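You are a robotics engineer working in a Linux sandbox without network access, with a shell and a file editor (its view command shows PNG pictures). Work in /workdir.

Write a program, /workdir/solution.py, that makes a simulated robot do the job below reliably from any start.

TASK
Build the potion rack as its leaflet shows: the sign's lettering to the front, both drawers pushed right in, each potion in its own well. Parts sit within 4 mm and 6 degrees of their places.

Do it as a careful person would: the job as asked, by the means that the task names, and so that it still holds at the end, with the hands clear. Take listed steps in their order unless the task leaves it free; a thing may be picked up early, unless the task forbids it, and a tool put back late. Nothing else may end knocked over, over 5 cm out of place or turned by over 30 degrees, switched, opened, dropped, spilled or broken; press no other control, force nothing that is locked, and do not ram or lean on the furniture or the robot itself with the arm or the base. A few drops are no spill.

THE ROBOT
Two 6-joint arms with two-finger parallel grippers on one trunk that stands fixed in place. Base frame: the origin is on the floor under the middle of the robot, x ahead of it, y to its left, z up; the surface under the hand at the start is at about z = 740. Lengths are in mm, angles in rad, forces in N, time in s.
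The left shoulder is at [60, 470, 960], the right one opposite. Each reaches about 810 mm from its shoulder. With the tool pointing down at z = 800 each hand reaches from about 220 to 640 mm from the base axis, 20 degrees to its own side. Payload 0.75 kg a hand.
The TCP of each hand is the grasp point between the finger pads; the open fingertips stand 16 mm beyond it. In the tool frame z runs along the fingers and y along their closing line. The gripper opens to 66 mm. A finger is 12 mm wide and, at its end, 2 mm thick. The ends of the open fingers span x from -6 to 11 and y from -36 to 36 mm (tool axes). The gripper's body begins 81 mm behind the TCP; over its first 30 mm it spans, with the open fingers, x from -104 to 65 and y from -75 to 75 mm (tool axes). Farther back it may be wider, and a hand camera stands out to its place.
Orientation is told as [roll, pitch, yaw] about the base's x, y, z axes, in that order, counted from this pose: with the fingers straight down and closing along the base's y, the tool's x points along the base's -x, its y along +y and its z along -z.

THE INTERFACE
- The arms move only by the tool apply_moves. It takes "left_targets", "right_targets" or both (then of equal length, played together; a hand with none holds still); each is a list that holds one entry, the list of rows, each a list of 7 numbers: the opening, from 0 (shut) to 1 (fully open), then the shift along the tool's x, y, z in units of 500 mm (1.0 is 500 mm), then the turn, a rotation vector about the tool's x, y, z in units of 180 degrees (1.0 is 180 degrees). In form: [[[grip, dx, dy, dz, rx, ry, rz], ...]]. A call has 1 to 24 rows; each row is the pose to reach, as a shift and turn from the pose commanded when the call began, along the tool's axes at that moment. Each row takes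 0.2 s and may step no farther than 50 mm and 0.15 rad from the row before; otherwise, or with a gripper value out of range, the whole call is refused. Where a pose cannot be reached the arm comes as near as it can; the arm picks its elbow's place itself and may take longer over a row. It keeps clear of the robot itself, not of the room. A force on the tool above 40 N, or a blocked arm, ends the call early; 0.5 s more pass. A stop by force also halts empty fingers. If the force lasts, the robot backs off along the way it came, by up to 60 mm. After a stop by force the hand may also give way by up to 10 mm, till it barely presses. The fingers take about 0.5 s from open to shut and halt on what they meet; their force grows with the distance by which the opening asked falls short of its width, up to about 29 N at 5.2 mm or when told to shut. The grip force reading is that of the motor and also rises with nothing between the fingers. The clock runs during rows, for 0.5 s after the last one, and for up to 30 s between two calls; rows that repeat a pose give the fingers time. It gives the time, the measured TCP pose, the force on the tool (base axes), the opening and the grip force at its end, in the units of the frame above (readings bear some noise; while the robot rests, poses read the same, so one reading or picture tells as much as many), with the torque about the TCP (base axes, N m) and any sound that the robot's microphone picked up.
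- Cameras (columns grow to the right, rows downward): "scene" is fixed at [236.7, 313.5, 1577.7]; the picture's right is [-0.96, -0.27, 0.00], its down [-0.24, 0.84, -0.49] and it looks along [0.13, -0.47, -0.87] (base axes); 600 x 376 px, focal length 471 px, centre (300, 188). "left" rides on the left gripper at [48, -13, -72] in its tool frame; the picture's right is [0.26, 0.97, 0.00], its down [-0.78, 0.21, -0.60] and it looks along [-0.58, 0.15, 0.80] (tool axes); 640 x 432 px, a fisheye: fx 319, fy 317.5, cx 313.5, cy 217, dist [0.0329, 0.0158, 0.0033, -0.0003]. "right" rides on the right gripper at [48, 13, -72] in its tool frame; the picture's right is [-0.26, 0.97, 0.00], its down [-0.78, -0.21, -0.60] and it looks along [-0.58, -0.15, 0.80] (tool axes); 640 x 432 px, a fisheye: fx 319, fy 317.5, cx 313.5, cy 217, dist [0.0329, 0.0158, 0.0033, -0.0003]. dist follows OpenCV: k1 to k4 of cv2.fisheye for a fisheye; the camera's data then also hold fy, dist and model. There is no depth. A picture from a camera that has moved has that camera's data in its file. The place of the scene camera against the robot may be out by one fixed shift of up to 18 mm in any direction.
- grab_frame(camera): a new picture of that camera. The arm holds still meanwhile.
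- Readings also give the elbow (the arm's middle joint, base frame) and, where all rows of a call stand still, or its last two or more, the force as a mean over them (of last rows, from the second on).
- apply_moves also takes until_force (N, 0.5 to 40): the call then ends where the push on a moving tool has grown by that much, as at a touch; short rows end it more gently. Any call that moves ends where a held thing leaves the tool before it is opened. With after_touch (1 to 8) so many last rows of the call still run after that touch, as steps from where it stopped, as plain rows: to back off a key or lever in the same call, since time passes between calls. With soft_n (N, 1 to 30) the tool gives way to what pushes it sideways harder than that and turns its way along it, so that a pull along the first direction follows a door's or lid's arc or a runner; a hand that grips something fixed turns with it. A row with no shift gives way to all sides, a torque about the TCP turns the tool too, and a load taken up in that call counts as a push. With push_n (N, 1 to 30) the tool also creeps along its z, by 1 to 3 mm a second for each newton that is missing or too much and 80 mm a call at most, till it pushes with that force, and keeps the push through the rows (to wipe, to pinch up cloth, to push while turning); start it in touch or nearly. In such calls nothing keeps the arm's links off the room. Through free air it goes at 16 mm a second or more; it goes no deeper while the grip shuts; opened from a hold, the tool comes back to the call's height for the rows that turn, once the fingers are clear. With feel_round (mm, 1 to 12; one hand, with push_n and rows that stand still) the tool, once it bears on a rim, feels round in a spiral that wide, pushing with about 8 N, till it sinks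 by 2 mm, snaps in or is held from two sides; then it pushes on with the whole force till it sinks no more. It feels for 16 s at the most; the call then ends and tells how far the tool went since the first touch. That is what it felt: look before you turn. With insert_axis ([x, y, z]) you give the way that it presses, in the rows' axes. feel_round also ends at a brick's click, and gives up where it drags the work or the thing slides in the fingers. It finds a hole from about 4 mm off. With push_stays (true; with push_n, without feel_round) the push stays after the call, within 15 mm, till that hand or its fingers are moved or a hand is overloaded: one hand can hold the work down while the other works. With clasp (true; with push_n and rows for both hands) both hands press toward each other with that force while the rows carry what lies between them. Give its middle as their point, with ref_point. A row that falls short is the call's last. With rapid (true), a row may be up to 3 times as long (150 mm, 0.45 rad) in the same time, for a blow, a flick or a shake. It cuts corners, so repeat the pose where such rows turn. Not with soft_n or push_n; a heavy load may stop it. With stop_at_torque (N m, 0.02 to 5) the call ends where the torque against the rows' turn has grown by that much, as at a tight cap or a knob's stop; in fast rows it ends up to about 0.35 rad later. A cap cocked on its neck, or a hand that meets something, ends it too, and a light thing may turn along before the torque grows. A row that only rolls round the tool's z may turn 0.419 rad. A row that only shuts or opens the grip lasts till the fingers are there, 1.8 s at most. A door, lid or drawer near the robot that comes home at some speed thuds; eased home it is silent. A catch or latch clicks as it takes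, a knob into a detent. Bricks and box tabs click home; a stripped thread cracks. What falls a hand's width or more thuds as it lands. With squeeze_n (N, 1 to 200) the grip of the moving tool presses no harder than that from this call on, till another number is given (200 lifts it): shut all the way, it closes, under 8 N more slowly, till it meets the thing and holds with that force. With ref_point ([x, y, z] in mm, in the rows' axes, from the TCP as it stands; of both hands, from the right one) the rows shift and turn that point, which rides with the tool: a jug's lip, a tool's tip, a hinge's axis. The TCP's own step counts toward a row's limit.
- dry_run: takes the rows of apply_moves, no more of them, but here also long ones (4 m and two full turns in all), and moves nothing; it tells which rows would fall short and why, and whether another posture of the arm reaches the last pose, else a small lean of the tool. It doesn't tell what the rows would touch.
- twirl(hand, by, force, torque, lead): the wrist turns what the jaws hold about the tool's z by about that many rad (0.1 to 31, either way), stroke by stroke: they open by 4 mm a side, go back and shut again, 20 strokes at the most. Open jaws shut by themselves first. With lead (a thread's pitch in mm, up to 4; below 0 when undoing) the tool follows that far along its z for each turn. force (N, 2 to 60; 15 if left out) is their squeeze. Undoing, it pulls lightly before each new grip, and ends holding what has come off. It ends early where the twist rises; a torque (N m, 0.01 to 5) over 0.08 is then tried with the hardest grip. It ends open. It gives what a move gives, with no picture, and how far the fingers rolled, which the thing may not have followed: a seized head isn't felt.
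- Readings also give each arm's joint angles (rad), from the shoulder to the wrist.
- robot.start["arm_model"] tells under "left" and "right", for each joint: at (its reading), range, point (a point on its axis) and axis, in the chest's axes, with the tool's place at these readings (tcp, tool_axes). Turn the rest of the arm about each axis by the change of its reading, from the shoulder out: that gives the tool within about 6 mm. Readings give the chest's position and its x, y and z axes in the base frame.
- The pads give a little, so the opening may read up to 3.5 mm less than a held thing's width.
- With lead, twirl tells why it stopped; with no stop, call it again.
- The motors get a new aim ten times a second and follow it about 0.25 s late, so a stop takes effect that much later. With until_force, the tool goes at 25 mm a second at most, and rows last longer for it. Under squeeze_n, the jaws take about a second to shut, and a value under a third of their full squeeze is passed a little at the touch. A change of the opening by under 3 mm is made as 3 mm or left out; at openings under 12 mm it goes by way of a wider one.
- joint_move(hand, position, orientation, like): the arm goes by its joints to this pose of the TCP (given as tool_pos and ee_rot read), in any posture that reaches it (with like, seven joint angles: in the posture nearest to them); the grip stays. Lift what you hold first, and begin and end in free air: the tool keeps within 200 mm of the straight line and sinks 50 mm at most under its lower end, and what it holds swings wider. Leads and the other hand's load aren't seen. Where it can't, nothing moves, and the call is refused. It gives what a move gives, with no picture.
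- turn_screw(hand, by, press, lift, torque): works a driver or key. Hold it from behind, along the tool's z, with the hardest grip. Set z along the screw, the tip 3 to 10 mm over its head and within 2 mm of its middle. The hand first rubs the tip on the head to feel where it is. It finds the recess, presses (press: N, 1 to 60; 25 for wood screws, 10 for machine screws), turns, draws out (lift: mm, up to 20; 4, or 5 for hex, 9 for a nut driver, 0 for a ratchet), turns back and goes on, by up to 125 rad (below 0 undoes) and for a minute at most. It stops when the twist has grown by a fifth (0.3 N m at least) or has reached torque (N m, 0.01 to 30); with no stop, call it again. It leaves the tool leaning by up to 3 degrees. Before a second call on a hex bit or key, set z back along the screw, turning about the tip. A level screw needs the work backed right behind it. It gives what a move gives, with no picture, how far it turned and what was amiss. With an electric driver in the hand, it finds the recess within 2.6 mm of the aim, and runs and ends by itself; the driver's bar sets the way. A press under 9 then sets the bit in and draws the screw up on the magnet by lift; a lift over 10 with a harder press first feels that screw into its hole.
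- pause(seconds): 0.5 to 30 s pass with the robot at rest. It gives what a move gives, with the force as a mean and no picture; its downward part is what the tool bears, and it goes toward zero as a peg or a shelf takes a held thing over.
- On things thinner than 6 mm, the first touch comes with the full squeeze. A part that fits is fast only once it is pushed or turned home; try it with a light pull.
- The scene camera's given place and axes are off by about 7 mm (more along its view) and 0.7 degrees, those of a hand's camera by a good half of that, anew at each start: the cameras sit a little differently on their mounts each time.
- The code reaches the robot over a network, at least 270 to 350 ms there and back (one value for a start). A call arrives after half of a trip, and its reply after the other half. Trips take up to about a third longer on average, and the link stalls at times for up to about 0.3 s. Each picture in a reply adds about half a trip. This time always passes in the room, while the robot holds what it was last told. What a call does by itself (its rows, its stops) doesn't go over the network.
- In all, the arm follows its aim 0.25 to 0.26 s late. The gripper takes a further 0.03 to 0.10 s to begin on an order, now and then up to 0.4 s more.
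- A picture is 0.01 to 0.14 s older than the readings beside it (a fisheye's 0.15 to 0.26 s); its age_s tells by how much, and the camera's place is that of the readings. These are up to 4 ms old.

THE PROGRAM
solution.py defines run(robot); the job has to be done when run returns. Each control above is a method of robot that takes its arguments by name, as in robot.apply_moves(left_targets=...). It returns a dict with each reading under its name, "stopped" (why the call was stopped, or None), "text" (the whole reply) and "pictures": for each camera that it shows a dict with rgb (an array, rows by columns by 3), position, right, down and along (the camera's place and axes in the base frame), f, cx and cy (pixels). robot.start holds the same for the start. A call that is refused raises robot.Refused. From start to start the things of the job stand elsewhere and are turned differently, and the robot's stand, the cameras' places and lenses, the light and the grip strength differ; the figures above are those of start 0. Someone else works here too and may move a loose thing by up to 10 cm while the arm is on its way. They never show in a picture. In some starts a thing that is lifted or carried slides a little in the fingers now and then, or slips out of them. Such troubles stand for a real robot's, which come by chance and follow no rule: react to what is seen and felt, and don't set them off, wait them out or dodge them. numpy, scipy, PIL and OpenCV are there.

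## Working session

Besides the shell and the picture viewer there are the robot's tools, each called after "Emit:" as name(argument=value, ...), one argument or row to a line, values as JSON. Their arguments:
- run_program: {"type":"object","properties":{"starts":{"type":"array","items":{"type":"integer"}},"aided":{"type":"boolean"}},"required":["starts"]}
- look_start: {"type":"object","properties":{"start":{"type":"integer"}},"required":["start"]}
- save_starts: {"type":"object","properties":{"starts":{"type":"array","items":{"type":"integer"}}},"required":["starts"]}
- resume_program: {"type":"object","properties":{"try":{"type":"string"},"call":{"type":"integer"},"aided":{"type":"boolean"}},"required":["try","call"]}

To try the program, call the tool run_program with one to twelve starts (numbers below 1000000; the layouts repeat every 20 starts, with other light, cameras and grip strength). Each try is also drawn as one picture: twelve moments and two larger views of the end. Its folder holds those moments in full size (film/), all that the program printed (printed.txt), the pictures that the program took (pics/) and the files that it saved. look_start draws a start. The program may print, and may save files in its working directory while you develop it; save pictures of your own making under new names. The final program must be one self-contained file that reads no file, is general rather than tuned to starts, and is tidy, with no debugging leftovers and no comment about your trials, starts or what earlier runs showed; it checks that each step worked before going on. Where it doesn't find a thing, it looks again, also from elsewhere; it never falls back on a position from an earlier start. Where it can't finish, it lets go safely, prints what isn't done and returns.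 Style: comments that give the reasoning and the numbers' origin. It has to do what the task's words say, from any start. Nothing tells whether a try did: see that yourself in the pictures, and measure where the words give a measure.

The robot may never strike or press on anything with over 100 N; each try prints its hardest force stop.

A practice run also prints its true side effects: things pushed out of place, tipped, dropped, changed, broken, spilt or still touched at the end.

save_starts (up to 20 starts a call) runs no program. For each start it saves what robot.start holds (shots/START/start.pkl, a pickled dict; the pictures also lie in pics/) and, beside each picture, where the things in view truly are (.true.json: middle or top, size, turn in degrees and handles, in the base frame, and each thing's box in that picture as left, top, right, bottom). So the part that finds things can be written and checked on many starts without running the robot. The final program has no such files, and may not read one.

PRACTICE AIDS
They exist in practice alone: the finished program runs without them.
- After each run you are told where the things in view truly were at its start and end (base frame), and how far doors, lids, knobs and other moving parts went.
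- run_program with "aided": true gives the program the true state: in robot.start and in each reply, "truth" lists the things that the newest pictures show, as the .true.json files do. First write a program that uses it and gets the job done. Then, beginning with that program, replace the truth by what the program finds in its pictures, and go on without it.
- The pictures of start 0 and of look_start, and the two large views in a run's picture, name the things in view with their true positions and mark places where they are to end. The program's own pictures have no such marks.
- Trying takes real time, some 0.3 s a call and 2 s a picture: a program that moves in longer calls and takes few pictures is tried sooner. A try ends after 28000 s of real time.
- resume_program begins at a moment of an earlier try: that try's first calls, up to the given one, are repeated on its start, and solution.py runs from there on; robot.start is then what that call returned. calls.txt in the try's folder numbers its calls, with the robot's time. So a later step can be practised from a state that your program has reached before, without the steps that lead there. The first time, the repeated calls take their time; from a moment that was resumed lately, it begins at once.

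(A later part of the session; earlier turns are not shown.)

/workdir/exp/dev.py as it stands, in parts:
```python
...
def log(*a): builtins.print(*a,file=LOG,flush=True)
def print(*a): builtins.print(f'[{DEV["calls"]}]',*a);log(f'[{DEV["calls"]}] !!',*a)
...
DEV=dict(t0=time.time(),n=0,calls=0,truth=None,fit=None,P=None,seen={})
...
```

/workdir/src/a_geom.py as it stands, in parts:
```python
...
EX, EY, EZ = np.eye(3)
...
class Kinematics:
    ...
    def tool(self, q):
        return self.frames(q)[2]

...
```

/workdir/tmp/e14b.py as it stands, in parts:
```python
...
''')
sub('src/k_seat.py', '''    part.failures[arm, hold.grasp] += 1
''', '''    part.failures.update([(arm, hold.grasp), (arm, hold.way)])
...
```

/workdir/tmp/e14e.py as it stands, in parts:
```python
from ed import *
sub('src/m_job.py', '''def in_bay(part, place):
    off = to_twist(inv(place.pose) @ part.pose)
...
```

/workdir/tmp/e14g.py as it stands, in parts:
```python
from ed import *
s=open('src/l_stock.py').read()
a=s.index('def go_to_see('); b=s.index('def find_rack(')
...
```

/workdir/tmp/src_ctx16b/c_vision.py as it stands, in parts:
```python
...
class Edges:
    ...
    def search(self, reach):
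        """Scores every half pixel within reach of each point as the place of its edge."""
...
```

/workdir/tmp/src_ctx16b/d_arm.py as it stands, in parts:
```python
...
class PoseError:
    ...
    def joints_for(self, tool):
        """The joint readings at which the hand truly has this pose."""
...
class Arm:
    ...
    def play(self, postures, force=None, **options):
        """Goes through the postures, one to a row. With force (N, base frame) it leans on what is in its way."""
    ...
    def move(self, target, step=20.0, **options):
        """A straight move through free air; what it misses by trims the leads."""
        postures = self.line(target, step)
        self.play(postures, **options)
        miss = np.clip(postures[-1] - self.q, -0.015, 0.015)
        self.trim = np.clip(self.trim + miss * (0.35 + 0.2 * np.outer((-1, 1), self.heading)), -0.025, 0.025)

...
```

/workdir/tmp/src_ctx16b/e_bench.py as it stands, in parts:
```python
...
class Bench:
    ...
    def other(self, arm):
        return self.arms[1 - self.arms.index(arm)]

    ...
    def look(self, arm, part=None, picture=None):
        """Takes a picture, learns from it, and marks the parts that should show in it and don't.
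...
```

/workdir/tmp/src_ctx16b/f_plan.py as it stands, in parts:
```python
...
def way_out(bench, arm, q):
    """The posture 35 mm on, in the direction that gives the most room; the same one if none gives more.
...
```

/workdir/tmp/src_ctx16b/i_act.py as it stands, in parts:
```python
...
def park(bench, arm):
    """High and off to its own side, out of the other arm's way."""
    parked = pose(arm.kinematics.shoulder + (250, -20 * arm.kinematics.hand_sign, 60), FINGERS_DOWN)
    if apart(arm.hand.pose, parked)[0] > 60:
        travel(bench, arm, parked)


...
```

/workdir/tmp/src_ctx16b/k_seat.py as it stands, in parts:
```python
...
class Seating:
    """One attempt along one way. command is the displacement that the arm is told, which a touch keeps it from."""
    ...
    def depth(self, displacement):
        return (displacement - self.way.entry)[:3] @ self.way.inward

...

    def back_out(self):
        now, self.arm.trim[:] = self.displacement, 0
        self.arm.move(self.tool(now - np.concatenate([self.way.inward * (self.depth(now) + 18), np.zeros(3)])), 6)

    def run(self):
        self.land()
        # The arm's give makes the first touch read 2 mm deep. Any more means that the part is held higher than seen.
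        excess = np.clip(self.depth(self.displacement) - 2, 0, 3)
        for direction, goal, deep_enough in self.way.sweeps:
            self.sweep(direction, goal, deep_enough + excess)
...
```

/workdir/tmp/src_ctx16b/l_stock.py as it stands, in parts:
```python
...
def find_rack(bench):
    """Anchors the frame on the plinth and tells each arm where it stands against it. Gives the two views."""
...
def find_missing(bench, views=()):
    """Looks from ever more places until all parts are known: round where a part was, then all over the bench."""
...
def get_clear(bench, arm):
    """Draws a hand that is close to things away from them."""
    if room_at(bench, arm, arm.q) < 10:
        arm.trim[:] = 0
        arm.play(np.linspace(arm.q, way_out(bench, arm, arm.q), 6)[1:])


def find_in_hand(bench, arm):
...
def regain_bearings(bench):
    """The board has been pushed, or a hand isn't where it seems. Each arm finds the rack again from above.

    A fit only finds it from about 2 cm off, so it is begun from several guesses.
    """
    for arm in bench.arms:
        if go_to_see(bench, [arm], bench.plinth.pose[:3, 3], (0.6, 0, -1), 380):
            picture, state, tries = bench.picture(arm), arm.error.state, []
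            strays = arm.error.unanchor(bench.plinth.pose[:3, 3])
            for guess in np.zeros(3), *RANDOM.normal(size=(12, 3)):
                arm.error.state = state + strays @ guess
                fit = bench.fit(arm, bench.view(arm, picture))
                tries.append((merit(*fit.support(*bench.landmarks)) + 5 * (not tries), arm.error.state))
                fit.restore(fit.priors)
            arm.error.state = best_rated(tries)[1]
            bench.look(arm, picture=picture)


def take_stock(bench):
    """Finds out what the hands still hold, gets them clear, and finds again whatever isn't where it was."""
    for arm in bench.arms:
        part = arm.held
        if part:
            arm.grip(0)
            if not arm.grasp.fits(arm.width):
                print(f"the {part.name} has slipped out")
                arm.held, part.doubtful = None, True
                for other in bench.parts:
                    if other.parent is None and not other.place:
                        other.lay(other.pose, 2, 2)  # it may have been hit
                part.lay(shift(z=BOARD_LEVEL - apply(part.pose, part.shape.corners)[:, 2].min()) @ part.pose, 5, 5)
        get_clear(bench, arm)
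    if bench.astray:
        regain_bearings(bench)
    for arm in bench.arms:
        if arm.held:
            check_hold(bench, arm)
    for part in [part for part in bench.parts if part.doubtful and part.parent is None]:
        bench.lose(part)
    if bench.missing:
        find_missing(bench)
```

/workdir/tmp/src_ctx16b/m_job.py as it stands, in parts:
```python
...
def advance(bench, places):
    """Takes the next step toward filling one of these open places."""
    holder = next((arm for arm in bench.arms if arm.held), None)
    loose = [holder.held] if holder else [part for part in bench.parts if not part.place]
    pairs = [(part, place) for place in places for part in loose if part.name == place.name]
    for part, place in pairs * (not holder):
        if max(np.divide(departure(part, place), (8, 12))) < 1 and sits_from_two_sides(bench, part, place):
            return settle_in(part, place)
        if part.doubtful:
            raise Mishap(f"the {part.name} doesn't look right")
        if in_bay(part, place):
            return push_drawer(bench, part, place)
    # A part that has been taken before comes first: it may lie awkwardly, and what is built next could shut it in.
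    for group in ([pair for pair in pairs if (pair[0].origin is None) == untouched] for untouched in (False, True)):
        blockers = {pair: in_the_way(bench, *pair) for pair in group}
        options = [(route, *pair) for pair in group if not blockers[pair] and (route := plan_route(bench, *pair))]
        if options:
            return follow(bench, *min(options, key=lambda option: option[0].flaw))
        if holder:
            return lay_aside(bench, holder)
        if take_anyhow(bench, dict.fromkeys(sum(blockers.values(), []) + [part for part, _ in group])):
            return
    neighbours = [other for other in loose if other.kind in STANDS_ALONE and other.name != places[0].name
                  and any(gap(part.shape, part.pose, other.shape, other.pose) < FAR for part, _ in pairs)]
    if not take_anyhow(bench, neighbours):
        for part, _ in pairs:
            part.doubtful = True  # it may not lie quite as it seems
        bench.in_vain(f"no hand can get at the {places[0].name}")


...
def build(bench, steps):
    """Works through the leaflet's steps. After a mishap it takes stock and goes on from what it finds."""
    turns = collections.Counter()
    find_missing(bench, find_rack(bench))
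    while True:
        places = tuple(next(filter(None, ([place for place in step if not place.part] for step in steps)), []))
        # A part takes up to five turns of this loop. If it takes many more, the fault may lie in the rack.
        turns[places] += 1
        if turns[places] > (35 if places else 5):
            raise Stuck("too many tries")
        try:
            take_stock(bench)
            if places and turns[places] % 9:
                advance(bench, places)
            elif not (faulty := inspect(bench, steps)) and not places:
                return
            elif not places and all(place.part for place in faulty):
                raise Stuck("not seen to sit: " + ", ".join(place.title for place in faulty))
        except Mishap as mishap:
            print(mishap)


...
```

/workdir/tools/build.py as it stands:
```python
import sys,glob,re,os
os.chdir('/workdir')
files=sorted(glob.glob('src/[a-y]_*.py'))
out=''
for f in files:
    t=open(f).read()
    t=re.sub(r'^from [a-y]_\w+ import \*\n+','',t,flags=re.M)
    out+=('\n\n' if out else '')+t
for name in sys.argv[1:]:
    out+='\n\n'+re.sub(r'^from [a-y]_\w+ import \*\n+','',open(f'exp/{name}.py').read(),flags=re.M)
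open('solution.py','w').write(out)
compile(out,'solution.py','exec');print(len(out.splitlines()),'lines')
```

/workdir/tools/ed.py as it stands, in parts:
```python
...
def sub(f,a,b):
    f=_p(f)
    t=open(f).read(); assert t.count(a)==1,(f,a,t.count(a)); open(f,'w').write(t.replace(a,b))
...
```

View /workdir/tmp/m.png

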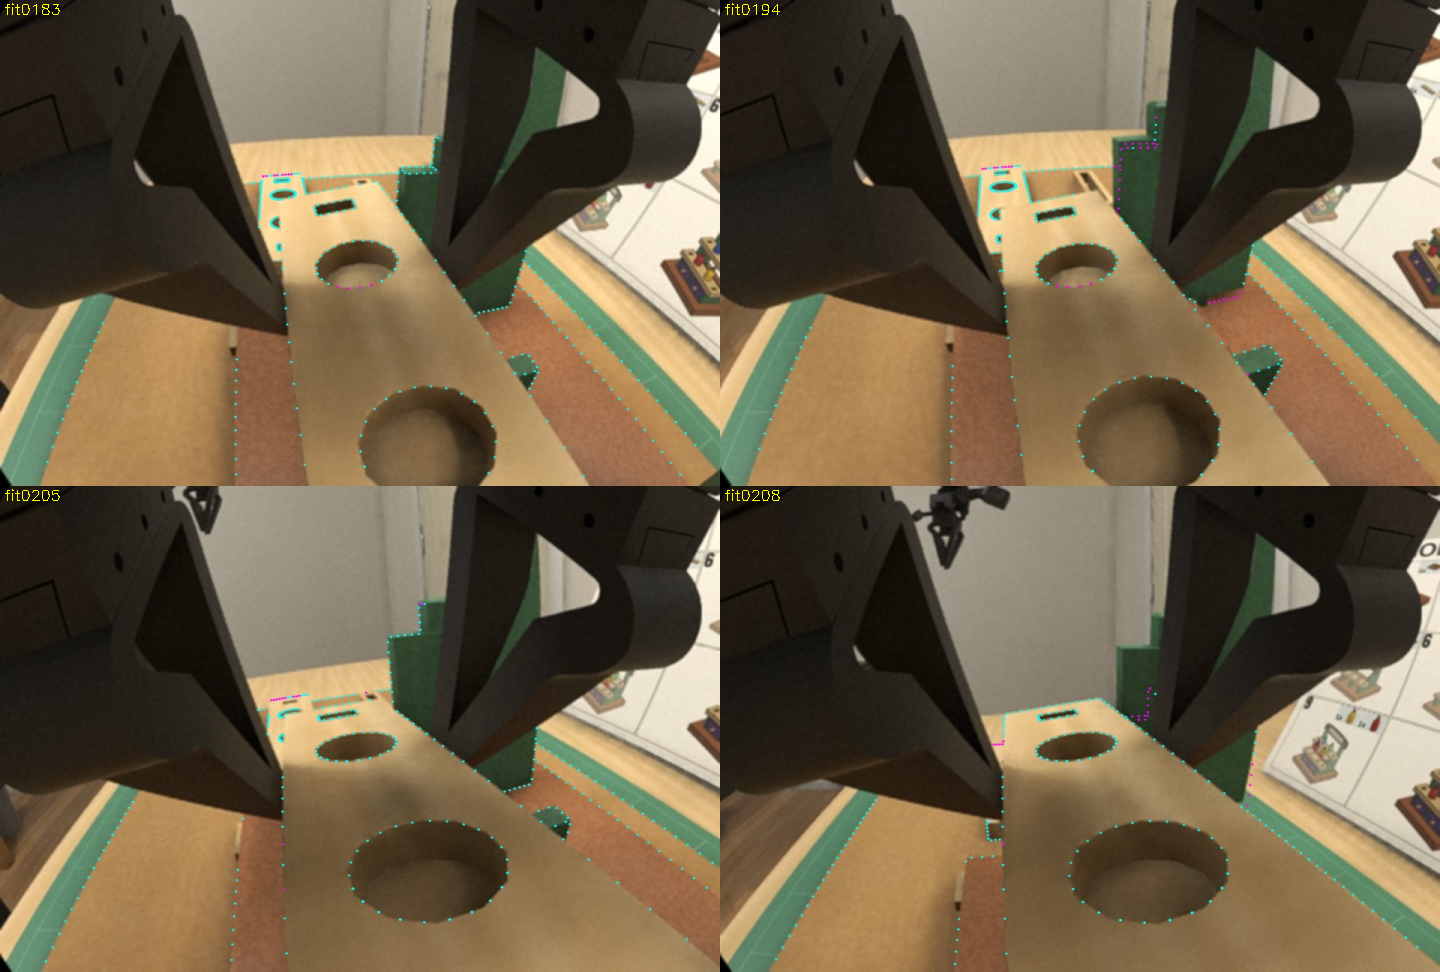

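```bash
cd /workdir && grep -h "seating .* tread ->\|seating sign ->" runs/0[3-5]*/log.txt | sed 's/.*seating \(.*\) -> \([A-Za-z]*\).*/\1 \2/' | sort | uniq -c; grep -n "seating .* tread -> False\|seating sign -> False" runs/0[3-5]*/log.txt | cut -c1-150
```

```text
      4 lower tread False
     84 lower tread True
      4 sign False
     91 sign True
      4 upper tread False
     82 upper tread True
runs/030_start208/log.txt:157:[222] !!     seating lower tread -> False [-1.6 -2.  29.3 -5.4 -2.  -0.7]
runs/032_start19/log.txt:216:[294] !!     seating upper tread -> False [-7.2  2.  24.   4.7 -2.4  0.5]
runs/032_start19/log.txt:240:[328] !!     seating upper tread -> False [-3.9  0.7 24.  10.  -2.5  0.3]
runs/033_start304/log.txt:126:[148] !!     seating lower tread -> False [-1.2  2.6 25.5 -4.8 -2.6 -0.6]
runs/037_start315/log.txt:190:[262] !!     seating upper tread -> False [-1.6 -6.2 34.6 -4.  -4.  -0.8]
runs/046_start450/log.txt:180:[233] !!     seating sign -> False [-2.2  0.6 35.1  3.5  0.   0.5]
runs/046_start462/log.txt:223:[311] !!     seating sign -> False [-1.8 -1.5 34.4  4.3 -0.5  0.6]
runs/047_start516/log.txt:139:[187] !!     seating lower tread -> False [ 0.7  1.1 25.5  5.5 -1.9 -0.2]
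runs/059_start547/log.txt:186:[230] !!     seating sign -> False [-3.6 -1.9 22.1  0.1  0.  -0.4]
runs/059_start548/log.txt:153:[206] !!     seating lower tread -> False [-0.6 -1.7 27.8 -5.8 -0.4 -0.6]
runs/059_start550/log.txt:251:[352] !!     seating sign -> False [ 2.   4.3 32.1 -2.5  0.2 -0.5]
runs/059_start555/log.txt:178:[235] !!     seating upper tread -> False [-1.1 -3.4 26.1  0.1 -2.2 -0. ]
```

```bash
cd /workdir && cat > tmp/lop.py <<'E'
import glob,re,numpy as np
for f in sorted(glob.glob('runs/0[3-5]*/log.txt')):
    L=open(f).read().split('\n');rolls=[];cur=None
    for i,l in enumerate(L):
        if 'sweep (' in l and cur is None: cur=[]
        m=re.search(r'look\d+ .* (tread|sign)=.*slid\[(.*?)\] at\[(.*?)\]',l)
        if m and cur is not None:
            at=np.array(m[3].split(),float);cur.append((round(at[3],1),round(at[2],1)))
        m=re.search(r'seating (.*) -> (\w+)',l)
        if m:
            if cur and (abs(cur[0][0])>2.2 or m[2]=='False'): print(f[5:-8],i,m[1],m[2],[(float(a),float(b)) for a,b in cur])
            cur=None
E
python3 tmp/lop.py
```

```text
030_start200 183 upper tread True [(-4.0, 106.3), (-4.7, 105.3), (0.1, 98.9)]
030_start207 241 sign True [(-3.7, 156.6), (-0.2, 150.9)]
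030_start208 156 lower tread False [(-3.8, 63.8), (-4.9, 63.2), (-5.0, 63.1)]
030_start208 228 upper tread True [(3.9, 106.2), (0.2, 99.5)]
032_start18 195 upper tread True [(-3.8, 106.5), (0.6, 98.2)]
032_start19 215 upper tread False [(11.4, 104.2), (4.8, 106.2)]
032_start19 239 upper tread False [(9.1, 99.7), (10.3, 98.7)]
032_start19 317 left drawer True [(-8.4, 89.6), (-0.9, 85.7), (-0.3, 34.1)]
033_start301 143 lower tread True [(3.6, 63.7), (0.2, 57.3)]
033_start301 178 upper tread True [(-3.6, 106.6), (0.3, 99.4)]
033_start303 147 lower tread True [(4.1, 64.1), (-0.2, 57.2)]
033_start304 125 lower tread False [(-4.7, 63.8), (-5.3, 63.4)]
033_start304 179 upper tread True [(3.6, 106.8), (4.8, 105.4), (-1.0, 97.4)]
037_start308 170 lower tread True [(-3.5, 63.5), (0.1, 57.2)]
037_start309 125 lower tread True [(-3.9, 63.5), (-0.2, 57.4)]
037_start315 189 upper tread False [(-2.3, 107.3), (-3.6, 128.1)]
038_start322 147 lower tread True [(-3.0, 63.3), (0.2, 57.0)]
038_start334 179 upper tread True [(-3.7, 106.0), (0.2, 99.3)]
038_start338 200 upper tread True [(-3.6, 106.3), (-4.7, 105.5), (0.6, 98.5)]
046_start450 179 sign False [(3.9, 158.1), (3.1, 155.2)]
046_start462 222 sign False [(4.8, 159.7), (4.5, 155.7)]
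046_start462 264 sign True [(3.5, 159.1), (4.2, 156.3), (4.3, 155.7), (-0.7, 148.8)]
047_start514 146 lower tread True [(-2.5, 62.4), (0.1, 57.1)]
047_start514 203 upper tread True [(3.6, 107.1), (0.4, 98.7)]
047_start516 138 lower tread False [(4.7, 64.6), (5.0, 62.8)]
047_start518 206 upper tread True [(-3.4, 106.8), (0.3, 99.1)]
048_start519 165 lower tread True [(-4.0, 64.7), (-5.3, 63.3), (-0.4, 56.5)]
049_start525 186 upper tread True [(3.6, 106.6), (4.9, 105.4), (-0.3, 98.3)]
049_start528 148 lower tread True [(-2.7, 62.8), (0.1, 57.3)]
049_start532 200 sign True [(-3.0, 158.2), (-0.1, 150.2)]
051_start538 201 upper tread True [(-3.7, 106.3), (0.6, 98.5)]
051_start540 207 sign True [(-3.4, 156.3), (-1.1, 150.3)]
051_start541 142 lower tread True [(3.9, 64.5), (0.3, 56.7)]
059_start547 185 sign False [(0.5, 154.6), (1.3, 176.5)]
059_start548 152 lower tread False [(-4.1, 63.9), (-4.9, 63.3), (-5.2, 63.0)]
059_start550 191 upper tread True [(4.1, 106.2), (0.7, 98.1)]
059_start550 250 sign False [(-2.0, 159.4), (-0.0, 158.0), (-0.8, 157.3), (-1.7, 156.1), (-2.0, 156.1)]
059_start553 129 lower tread True [(-3.9, 64.3), (-0.3, 57.2)]
059_start553 159 upper tread True [(3.4, 105.5), (-0.3, 98.8)]
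059_start555 177 upper tread False [(-1.0, 102.9), (-0.4, 112.0)]
059_start556 166 upper tread True [(3.2, 106.6), (-0.3, 99.3)]
```

```bash
cd /workdir && cat > tmp/e1.py <<'E'
from ed import sub
sub('src/k_seat.py','''    def back_out(self):
        now, self.arm.trim[:] = self.displacement, 0
        self.arm.move(self.tool(now - np.concatenate([self.way.inward * (self.depth(now) + 18), np.zeros(3)])), 6)
''','''    def back_out(self):
        """Levels the part and wiggles it on its way out. Down at one end only, it may be wedged on that side."""
        def drawn(mm, wiggle):
            return self.tool(now - np.concatenate([self.way.inward * mm + wiggle * EX, min(mm / 7, 1) * now[3] * EX]))

        now, self.arm.trim[:] = self.displacement, 0
        self.arm.play([self.arm.error.joints_for(drawn(0.6 * row, 2 * np.sin(row))) for row in range(1, 20)])
        self.arm.move(drawn(max(self.depth(now), 0) + 18, 0), 6)
''')
sub('src/l_stock.py','''        arm.trim[:] = 0
        arm.play(np.linspace(arm.q, way_out(bench, arm, arm.q), 6)[1:])
''','''        arm.trim[:] = 0
        with contextlib.suppress(NoWay):  # if the other hand bars the way, that one's turn comes next
            arm.play(np.linspace(arm.q, way_out(bench, arm, arm.q), 6)[1:])
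''')
sub('src/m_job.py','''    holder = next((arm for arm in bench.arms if arm.held), None)
''','''    holder = next((arm for arm in bench.arms if arm.held), None)
    if holder:
        with contextlib.suppress(NoWay):  # then the holder is in its way, and has to move first
            park(bench, bench.other(holder))
''')
sub('src/m_job.py','''    turns = collections.Counter()
    find_missing(bench, find_rack(bench))
    while True:
        places = tuple(next(filter(None, ([place for place in step if not place.part] for step in steps)), []))
''','''    def open_places():
        return tuple(next(filter(None, ([place for place in step if not place.part] for step in steps)), []))

    turns = collections.Counter()
    find_missing(bench, find_rack(bench))
    while True:
        places = open_places()
''')
sub('src/m_job.py','''            take_stock(bench)
            if places and''','''            take_stock(bench)
            places = open_places()  # a part that was built in may have come out again
            if places and''')
sub('src/m_job.py','''    for arm in bench.arms:
        for action in (lambda: get_clear''','''    for arm in sorted(bench.arms, key=lambda arm: bool(arm.held)):
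        for action in (lambda: get_clear''')
E
./py tmp/e1.py; head -30 src/a_geom.py; cat exp/drop.py
```

```text
"""Builds the potion rack in the order of its leaflet.

The arms' readings are out by millimetres and degrees, and the parts have 0.4 mm of play. So the program keeps
a model of the kit and fits its edges to the hand cameras' pictures, with the plinth as the anchor. That tells
both where the parts are and where the hands truly are. Each part is taken, passed to the other hand or set down
if no one grasp will do, felt into its opening with a tilt and a light drag, and measured afterwards. Whatever
doesn't go as planned is a Mishap: the program then looks at what is held and what lies where, and plans anew.

Lengths are in mm and forces in N. Angles are in rad, unless they are called degrees or go through turn() or DEG.
"""

import collections
import functools
import itertools

import cv2
import numpy as np
from scipy.ndimage import gaussian_filter
from scipy.spatial.transform import Rotation

# ----------------------------------------------------------------------------
# Poses (4 x 4 matrices, mm) and the arms' kinematics
# ----------------------------------------------------------------------------

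DEG = np.pi / 180
EX, EY, EZ = np.eye(3)
RANDOM = np.random.default_rng(0)
FINGERS_DOWN = np.diag([-1.0, 1.0, -1.0])  # the tool's axes at roll = pitch = yaw = 0


DROPS=collections.Counter({'side':2,'divider':1})
NSTEPS=2
_travel=travel
def travel(b,arm,tool):
    part=arm.held
    if 'rng' not in DEV: DEV['rng']=np.random.default_rng(int(abs(sum(b.robot.start['left_tool_pos'])*1000))+SEED)
    if part and DROPS[part.name]>0 and not getattr(part,'dropped',0):
        part.dropped=1;DROPS[part.name]-=1
        arm.resync();path=plan_path(b,arm,arm.error.joints_for(tool))
        if path is not None:
            k=min(int(DEV['rng'].choice([5,5,6,6,7,8,8,10,14,22])),len(path));arm.trim[:]=0
            arm.play(path[:k]);print('DROP',part.name,'row',k,'of',len(path),'at',tw(inv(b.plinth.pose)@part.pose))
            arm.grip(min(arm.grasp.width+14,66));arm.aim_is_exact=arm.aim_is_exact
            raise Mishap('dropped')
    return _travel(b,arm,tool)
SEED=0
_find_rack=find_rack
def build(bench,steps):
    find_missing(bench,find_rack(bench))
    for step in steps[:NSTEPS]:
        turns=0
        while places:=[p for p in step if not p.part]:
            turns+=1
            try:
                if turns>12*len(step): raise Stuck('too many')
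                take_stock(bench);advance(bench,places)
            except Mishap as e:
                print(e)
                if "can't find" in str(e): turns+=5
            except Stuck as e:
                print('SKIP',places[0].title,e);withdraw(bench);bench.missing.clear();break
    inspect(bench,steps)
```

```bash
cd /workdir && cat > tmp/e1.py <<'E'
from ed import sub
sub('src/a_geom.py','import collections\n','import collections\nimport contextlib\n')
sub('src/m_job.py','''            places = open_places()  # a part that was built in may have come out again
''','''            if places != open_places():
                continue  # a part that was built in has come out again
''')
E
./py tmp/e1.py; cat > exp/wedge.py <<'E'
WEDGE=dict(n=0)
def old_back_out(self):
    now, self.arm.trim[:] = self.displacement, 0
    self.arm.move(self.tool(now - np.concatenate([self.way.inward * (self.depth(now) + 18), np.zeros(3)])), 6)
_bo=Seating.back_out
def back_out(self):
    old=WEDGE['n']%3==0;now=self.displacement
    (old_back_out if old else _bo)(self)
    self.bench.look(self.arm,self.part)
    print('BACKOUT','old' if old else 'new','from',now,'sides z',[(t['centre'][1],t['centre'][2]) for t in DEV['truth'] if t['name']=='stepped side'])
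Seating.back_out=back_out
_init=Seating.__init__
_srun=Seating.run
def srun(self):
    if self.part.name=='tread' and WEDGE['n']<9:
        import copy
        WEDGE['n']+=1;w=copy.copy(self.way);yaw=1.6*(1 if WEDGE['n']%4<2 else -1)
        w.entry=w.entry+(0,0,0,0,0,yaw);w.end=w.end+(0,0,0,0,0,yaw);self.way=w;self.command=w.entry.copy()
        r=_srun(self)
        if r:
            print('went in anyway');self.back_out()
        return False
    return _srun(self)
Seating.run=srun
_steps=leaflet_steps
def leaflet_steps(p): return _steps(p)[:3]
_seat=seat
def seat(b,p,h,pl):
    try: _seat(b,p,h,pl)
    finally:
        if p.name=='tread': p.failures.clear()
E
./py tools/build.py dev wedge
```

```text
3122 lines
```

Emit:
run_program(
  starts=[548,208,304,561],
  aided=true,
)

```text
start 548: the program ran to its end; ended at 1285 s after 597 calls; force stops 0; side effects: none; picture: runs/060_start548/film.png
truly, at the start (base frame, mm): stepped side middle [568.0, 126.0, 831.0], turned 0.0 degrees; bottle tread middle [428.0, 95.0, 756.0], turned -90.0 degrees; herb drawer middle [472.0, -301.0, 766.0], turned -80.0 degrees; stepped side middle [508.0, 114.0, 831.0], turned -180.0 degrees; bottle tread middle [317.0, 101.0, 756.0], turned -98.0 degrees; herb drawer middle [472.0, -398.0, 766.0], turned -105.0 degrees; drawer divider middle [538.0, 18.0, 773.0], turned -90.0 degrees; potions sign middle [571.0, -352.0, 769.0], turned -90.0 degrees; red potion middle [378.0, -377.0, 774.0], turned -90.0 degrees; yellow potion middle [397.0, -289.0, 774.0], turned 88.0 degrees; blue potion middle [353.0, -433.0, 774.0], turned -90.0 degrees; green potion middle [353.0, -321.0, 774.0], turned -90.0 degrees; potion rack plinth middle [478.0, -130.0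, 764.0], turned -90.0 degrees; potion rack board middle [453.0, -130.0, 750.0], turned -90.0 degrees
truly, at the end (base frame, mm): stepped side middle [485.0, -64.0, 837.0], turned -90.0 degrees; bottle tread middle [428.0, 95.0, 756.0], turned -90.0 degrees; herb drawer middle [472.0, -301.0, 766.0], turned -80.0 degrees; stepped side middle [485.0, -196.0, 837.0], turned -90.0 degrees; bottle tread middle [450.0, -130.0, 812.0], turned 90.0 degrees; herb drawer middle [472.0, -398.0, 766.0], turned -105.0 degrees; drawer divider middle [465.0, -130.0, 780.0], turned -90.0 degrees; potions sign middle [571.0, -352.0, 769.0], turned -90.0 degrees; red potion middle [378.0, -377.0, 774.0], turned -90.0 degrees; yellow potion middle [397.0, -289.0, 774.0], turned 88.0 degrees; blue potion middle [353.0, -433.0, 774.0], turned -90.0 degrees; green potion middle [353.0, -321.0, 774.0], turned -90.0 degrees; tea towel middle [598.0, -603.0, 760.0], its own corners [[591.0, -736.0, 741.0], [657.0, -621.0, 742.0], [541.0, -498.0, 741.0], [570.0, -688.0, 759.0]], 23% lying open
[205] BACKOUT new from [-0.6  1.1  5.4  6.8 -2.3  0.7] sides z [(-64.0, 837.0), (-196.0, 837.0)]
[205]     seating lower tread -> False [-2.1  0.5 27.6 -0.5 -1.4  1.1]
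[207] the tread has slid in the fingers
[238] BACKOUT old from [-1.2  0.8  5.6 -4.3 -2.5 -1.2] sides z [(-66.0, 853.0), (-196.0, 837.0)]
[238]     seating lower tread -> False [-1.1 -1.7 27.3 -5.2 -2.2 -1.3]
[240] the tread has slid in the fingers
[257] the fingers missed the tread
[265] the side isn't where it was
[425] BACKOUT new from [-0.9  0.1  6.1  6.3 -2.2  1.2] sides z [(-64.0, 837.0), (-196.0, 837.0)]
[425]     seating lower tread -> False [-1.8  0.3 27.2  0.5 -0.9  1.5]
[427] the tread has slid in the fingers
[457] went in anyway
[460] BACKOUT new from [ 0.3  0.4  0.3  0.1 -1.8 -0.2] sides z [(-64.0, 837.0), (-196.0, 837.0)]
[476] BACKOUT new from [-2.5  0.1  7.3  4.8 -3.1  2.1] sides z [(-64.0, 837.0), (-195.0, 837.0)]
[476]     seating lower tread -> False [-3.   0.2 27.1  1.3 -3.1  2.5]
[478] the tread has slid in the fingers
[555] BACKOUT old from [-1.4 -1.2  6.9 -5.1 -1.5 -0.4] sides z [(-64.0, 849.0), (-195.0, 837.0)]
[555]     seating lower tread -> False [-1.5 -1.1 27.7 -5.3 -1.2 -0.5]
[557] the tread has slid in the fingers
[595] the rack is built
[597] real 1349 s

start 208: the program ran to its end; ended at 879 s after 467 calls; force stops 0; side effects: none; picture: runs/060_start208/film.png
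truly, at the start (base frame, mm): stepped side middle [568.0, 126.0, 831.0], turned 0.0 degrees; bottle tread middle [428.0, 95.0, 756.0], turned -90.0 degrees; herb drawer middle [472.0, -301.0, 766.0], turned -80.0 degrees; stepped side middle [508.0, 114.0, 831.0], turned -180.0 degrees; bottle tread middle [317.0, 101.0, 756.0], turned -98.0 degrees; herb drawer middle [472.0, -398.0, 766.0], turned -105.0 degrees; drawer divider middle [538.0, 18.0, 773.0], turned -90.0 degrees; potions sign middle [571.0, -352.0, 769.0], turned -90.0 degrees; red potion middle [378.0, -377.0, 774.0], turned -90.0 degrees; yellow potion middle [397.0, -289.0, 774.0], turned 88.0 degrees; blue potion middle [353.0, -433.0, 774.0], turned -90.0 degrees; green potion middle [353.0, -321.0, 774.0], turned -90.0 degrees; potion rack plinth middle [478.0, -130.0, 764.0], turned -90.0 degrees; potion rack board middle [453.0, -130.0, 750.0], turned -90.0 degrees; potion rack leaflet middle [781.0, -122.0, 873.0], turned -89.0 degrees
truly, at the end (base frame, mm): stepped side middle [483.0, -65.0, 837.0], turned -90.0 degrees; bottle tread middle [427.0, 95.0, 756.0], turned -90.0 degrees; herb drawer middle [471.0, -301.0, 766.0], turned -80.0 degrees; stepped side middle [483.0, -197.0, 837.0], turned -90.0 degrees; bottle tread middle [448.0, -131.0, 812.0], turned 90.0 degrees; herb drawer middle [472.0, -399.0, 766.0], turned -105.0 degrees; drawer divider middle [464.0, -131.0, 780.0], turned 90.0 degrees; potions sign middle [571.0, -352.0, 769.0], turned -90.0 degrees; red potion middle [378.0, -377.0, 774.0], turned -90.0 degrees; yellow potion middle [397.0, -289.0, 774.0], turned 88.0 degrees; blue potion middle [353.0, -433.0, 774.0], turned -90.0 degrees; green potion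 middle [353.0, -321.0, 774.0], turned -90.0 degrees; tea towel middle [598.0, -603.0, 760.0], its own corners [[591.0, -736.0, 741.0], [657.0, -621.0, 742.0], [541.0, -498.0, 741.0], [570.0, -688.0, 759.0]], 23% lying open
[223] went in anyway
[226] BACKOUT new from [-0.2 -0.8  1.   0.2 -1.9  0.3] sides z [(-65.0, 837.0), (-197.0, 837.0)]
[254] BACKOUT new from [-2.2  0.2  6.9 -4.9 -2.4 -1.9] sides z [(-64.0, 837.0), (-196.0, 837.0)]
[254]     seating lower tread -> False [-4.1  0.7 29.7 -0.3 -2.1 -1.5]
[256] the tread has slid in the fingers
[323] BACKOUT new from [-1.5  0.1  7.   5.4 -2.9  1.3] sides z [(-64.0, 837.0), (-196.0, 837.0)]
[323]     seating lower tread -> False [-1.5  1.1 26.9  0.1 -2.5  1.4]
[325] the tread has slid in the fingers
[375] went in anyway
[377] BACKOUT old from [ 0.  -0.1  0.7  0.3 -2.4  0. ] sides z [(-63.0, 837.0), (-195.0, 837.0)]
[404] went in anyway
[407] BACKOUT new from [-1.  -0.2  1.4  0.2 -2.6 -0.7] sides z [(-65.0, 837.0), (-197.0, 837.0)]
[433] went in anyway
[436] BACKOUT new from [-0.4 -1.4  0.3  0.3 -2.3  0.7] sides z [(-65.0, 837.0), (-197.0, 837.0)]
[438] the tread has slid in the fingers
[465] the rack is built
[467] real 914 s

start 304: the program ran to its end; ended at 756 s after 387 calls; force stops 0; side effects: none; picture: runs/060_start304/film.png
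truly, at the start (base frame, mm): stepped side middle [568.0, 326.0, 831.0], turned 0.0 degrees; bottle tread middle [428.0, 295.0, 756.0], turned -90.0 degrees; herb drawer middle [472.0, -101.0, 766.0], turned -80.0 degrees; stepped side middle [508.0, 314.0, 831.0], turned -180.0 degrees; bottle tread middle [327.0, 231.0, 756.0], turned -112.0 degrees; herb drawer middle [472.0, -198.0, 766.0], turned -105.0 degrees; drawer divider middle [538.0, 218.0, 773.0], turned -90.0 degrees; potions sign middle [571.0, -152.0, 769.0], turned -90.0 degrees; red potion middle [378.0, -177.0, 774.0], turned -90.0 degrees; yellow potion middle [371.0, -81.0, 774.0], turned -24.0 degrees; blue potion middle [353.0, -233.0, 774.0], turned -90.0 degrees; green potion middle [334.0, -124.0, 774.0], turned -76.0 degrees; potion rack plinth middle [478.0, 70.0, 764.0], turned -90.0 degrees; potion rack board middle [453.0, 70.0, 750.0], turned -90.0 degrees; potion rack leaflet middle [734.0, -14.0, 873.0], turned -90.0 degrees
truly, at the end (base frame, mm): stepped side middle [484.0, 136.0, 837.0], turned -90.0 degrees; bottle tread middle [449.0, 69.0, 812.0], turned -90.0 degrees; herb drawer middle [472.0, -101.0, 766.0], turned -80.0 degrees; stepped side middle [484.0, 4.0, 837.0], turned -90.0 degrees; bottle tread middle [327.0, 231.0, 756.0], turned -112.0 degrees; herb drawer middle [472.0, -198.0, 766.0], turned -105.0 degrees; drawer divider middle [465.0, 70.0, 780.0], turned -90.0 degrees; potions sign middle [571.0, -152.0, 769.0], turned -90.0 degrees; red potion middle [378.0, -177.0, 774.0], turned -90.0 degrees; yellow potion middle [371.0, -81.0, 774.0], turned -24.0 degrees; blue potion middle [353.0, -233.0, 774.0], turned -90.0 degrees; green potion middle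 [334.0, -124.0, 774.0], turned -76.0 degrees; tea towel middle [598.0, -403.0, 760.0], its own corners [[591.0, -535.0, 741.0], [657.0, -421.0, 742.0], [541.0, -298.0, 741.0], [571.0, -487.0, 759.0]], 23% lying open
[161] went in anyway
[164] BACKOUT new from [ 0.3 -0.1 -0.1 -0.4 -1.7  0.1] sides z [(136.0, 837.0), (4.0, 837.0)]
[186] BACKOUT new from [-2.3  0.7  7.2 -5.2 -2.7 -1.8] sides z [(137.0, 837.0), (5.0, 837.0)]
[186]     seating lower tread -> False [-2.8  2.2 26.5 -0.8 -2.4 -1.6]
[188] the tread has slid in the fingers
[221] BACKOUT new from [-1.4 -0.9  7.5  5.4 -1.1  1.4] sides z [(136.0, 837.0), (5.0, 837.0)]
[221]     seating lower tread -> False [-1.9 -0.6 28.7  1.1 -0.3  1.6]
[223] the tread has slid in the fingers
[287] went in anyway
[289] BACKOUT old from [-0.6  0.3  0.1 -0.  -0.9 -0.6] sides z [(136.0, 837.0), (4.0, 837.0)]
[291] the tread has slid in the fingers
[317] BACKOUT new from [-1.8 -1.6  6.8  6.2 -1.   1.1] sides z [(136.0, 837.0), (4.0, 837.0)]
[317]     seating lower tread -> False [-3.4 -3.  28.8  2.1  0.2  1.2]
[319] the tread has slid in the fingers
[386] the rack is built
[387] real 842 s

start 561: the program ran to its end; ended at 1231 s after 588 calls; force stops 0; side effects: none; picture: runs/060_start561/film.png
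truly, at the start (base frame, mm): stepped side middle [568.0, 176.0, 831.0], turned 0.0 degrees; bottle tread middle [428.0, 145.0, 756.0], turned -90.0 degrees; herb drawer middle [472.0, -251.0, 766.0], turned -80.0 degrees; stepped side middle [508.0, 164.0, 831.0], turned -180.0 degrees; bottle tread middle [342.0, 14.0, 756.0], turned 81.0 degrees; herb drawer middle [461.0, -358.0, 766.0], turned -31.0 degrees; drawer divider middle [538.0, 68.0, 773.0], turned -90.0 degrees; potions sign middle [571.0, -302.0, 769.0], turned -90.0 degrees; red potion middle [378.0, -327.0, 774.0], turned -90.0 degrees; yellow potion middle [378.0, -215.0, 774.0], turned -90.0 degrees; blue potion middle [340.0, -399.0, 774.0], turned -157.0 degrees; green potion middle [356.0, -261.0, 774.0], turned 135.0 degrees; potion rack plinth middle [478.0, -80.0, 764.0], turned -90.0 degrees; potion rack board middle [453.0, -80.0, 750.0], turned -90.0 degrees
truly, at the end (base frame, mm): stepped side middle [483.0, -145.0, 837.0], turned -90.0 degrees; bottle tread middle [428.0, 145.0, 756.0], turned -90.0 degrees; herb drawer middle [472.0, -251.0, 766.0], turned -80.0 degrees; stepped side middle [483.0, -13.0, 837.0], turned -90.0 degrees; bottle tread middle [448.0, -79.0, 812.0], turned 90.0 degrees; herb drawer middle [461.0, -357.0, 766.0], turned -30.0 degrees; drawer divider middle [464.0, -79.0, 780.0], turned 90.0 degrees; potions sign middle [571.0, -302.0, 769.0], turned -90.0 degrees; red potion middle [378.0, -327.0, 774.0], turned -90.0 degrees; yellow potion middle [378.0, -215.0, 774.0], turned -90.0 degrees; blue potion middle [340.0, -399.0, 774.0], turned -157.0 degrees; green potion middle [356.0, -261.0, 774.0], turned 135.0 degrees; tea towel middle [598.0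, -553.0, 760.0], its own corners [[591.0, -686.0, 741.0], [657.0, -571.0, 742.0], [541.0, -448.0, 741.0], [570.0, -638.0, 759.0]], 23% lying open
[205] went in anyway
[208] BACKOUT new from [-0.  -1.3 -0.2  0.4 -2.4  0.7] sides z [(-146.0, 837.0), (-14.0, 837.0)]
[210] the tread has slid in the fingers
[242] BACKOUT old from [-1.8  0.9  6.7 -5.8 -2.1 -1.7] sides z [(-146.0, 837.0), (-14.0, 837.0)]
[242]     seating lower tread -> False [-2.2  2.8 29.  -5.7 -1.2 -1.8]
[244] the tread has slid in the fingers
[311] went in anyway
[314] BACKOUT new from [-0.6 -0.5  0.7  0.1 -1.4  0.6] sides z [(-145.0, 837.0), (-13.0, 837.0)]
[347] BACKOUT old from [-1.3  0.4  6.4 -4.9 -2.4 -1.1] sides z [(-146.0, 837.0), (-15.0, 847.0)]
[347]     seating lower tread -> False [-1.3 -0.9 27.2 -5.3 -1.3 -0.9]
[349] the tread has slid in the fingers
[378] BACKOUT new from [ 1.4  4.9  7.5  5.2 -3.  -0.2] sides z [(-145.0, 837.0), (-44.0, 781.0)]
[378]     seating lower tread -> False [ 1.   5.1 25.3  3.7 -2.4  0.1]
[380] the tread has slid in the fingers
[402] BACKOUT old from [ -2.7  -2.6   0.7 -11.8  -1.8   0.6] sides z [(-145.0, 837.0), (-44.0, 783.0)]
[402]     seating lower tread -> False [ -3.3  -3.5  25.7 -11.9  -1.1   0.4]
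[404] the tread has slid in the fingers
[409] the right hand's camera doesn't see the rack where it was
[509] BACKOUT old from [ 6.5 -4.6 12.2  2.9 -9.8  0.7] sides z [(-146.0, 837.0), (-20.0, 865.0)]
[509]     seating left side -> False [ 2.6 -3.4 22.9  2.8 -8.5  0.9]
[586] the rack is built
[588] real 1281 s
```

```bash
cd /workdir && cp -r src tmp/src_ctx17a && ./py tools/build.py dev
```

```text
3089 lines
```

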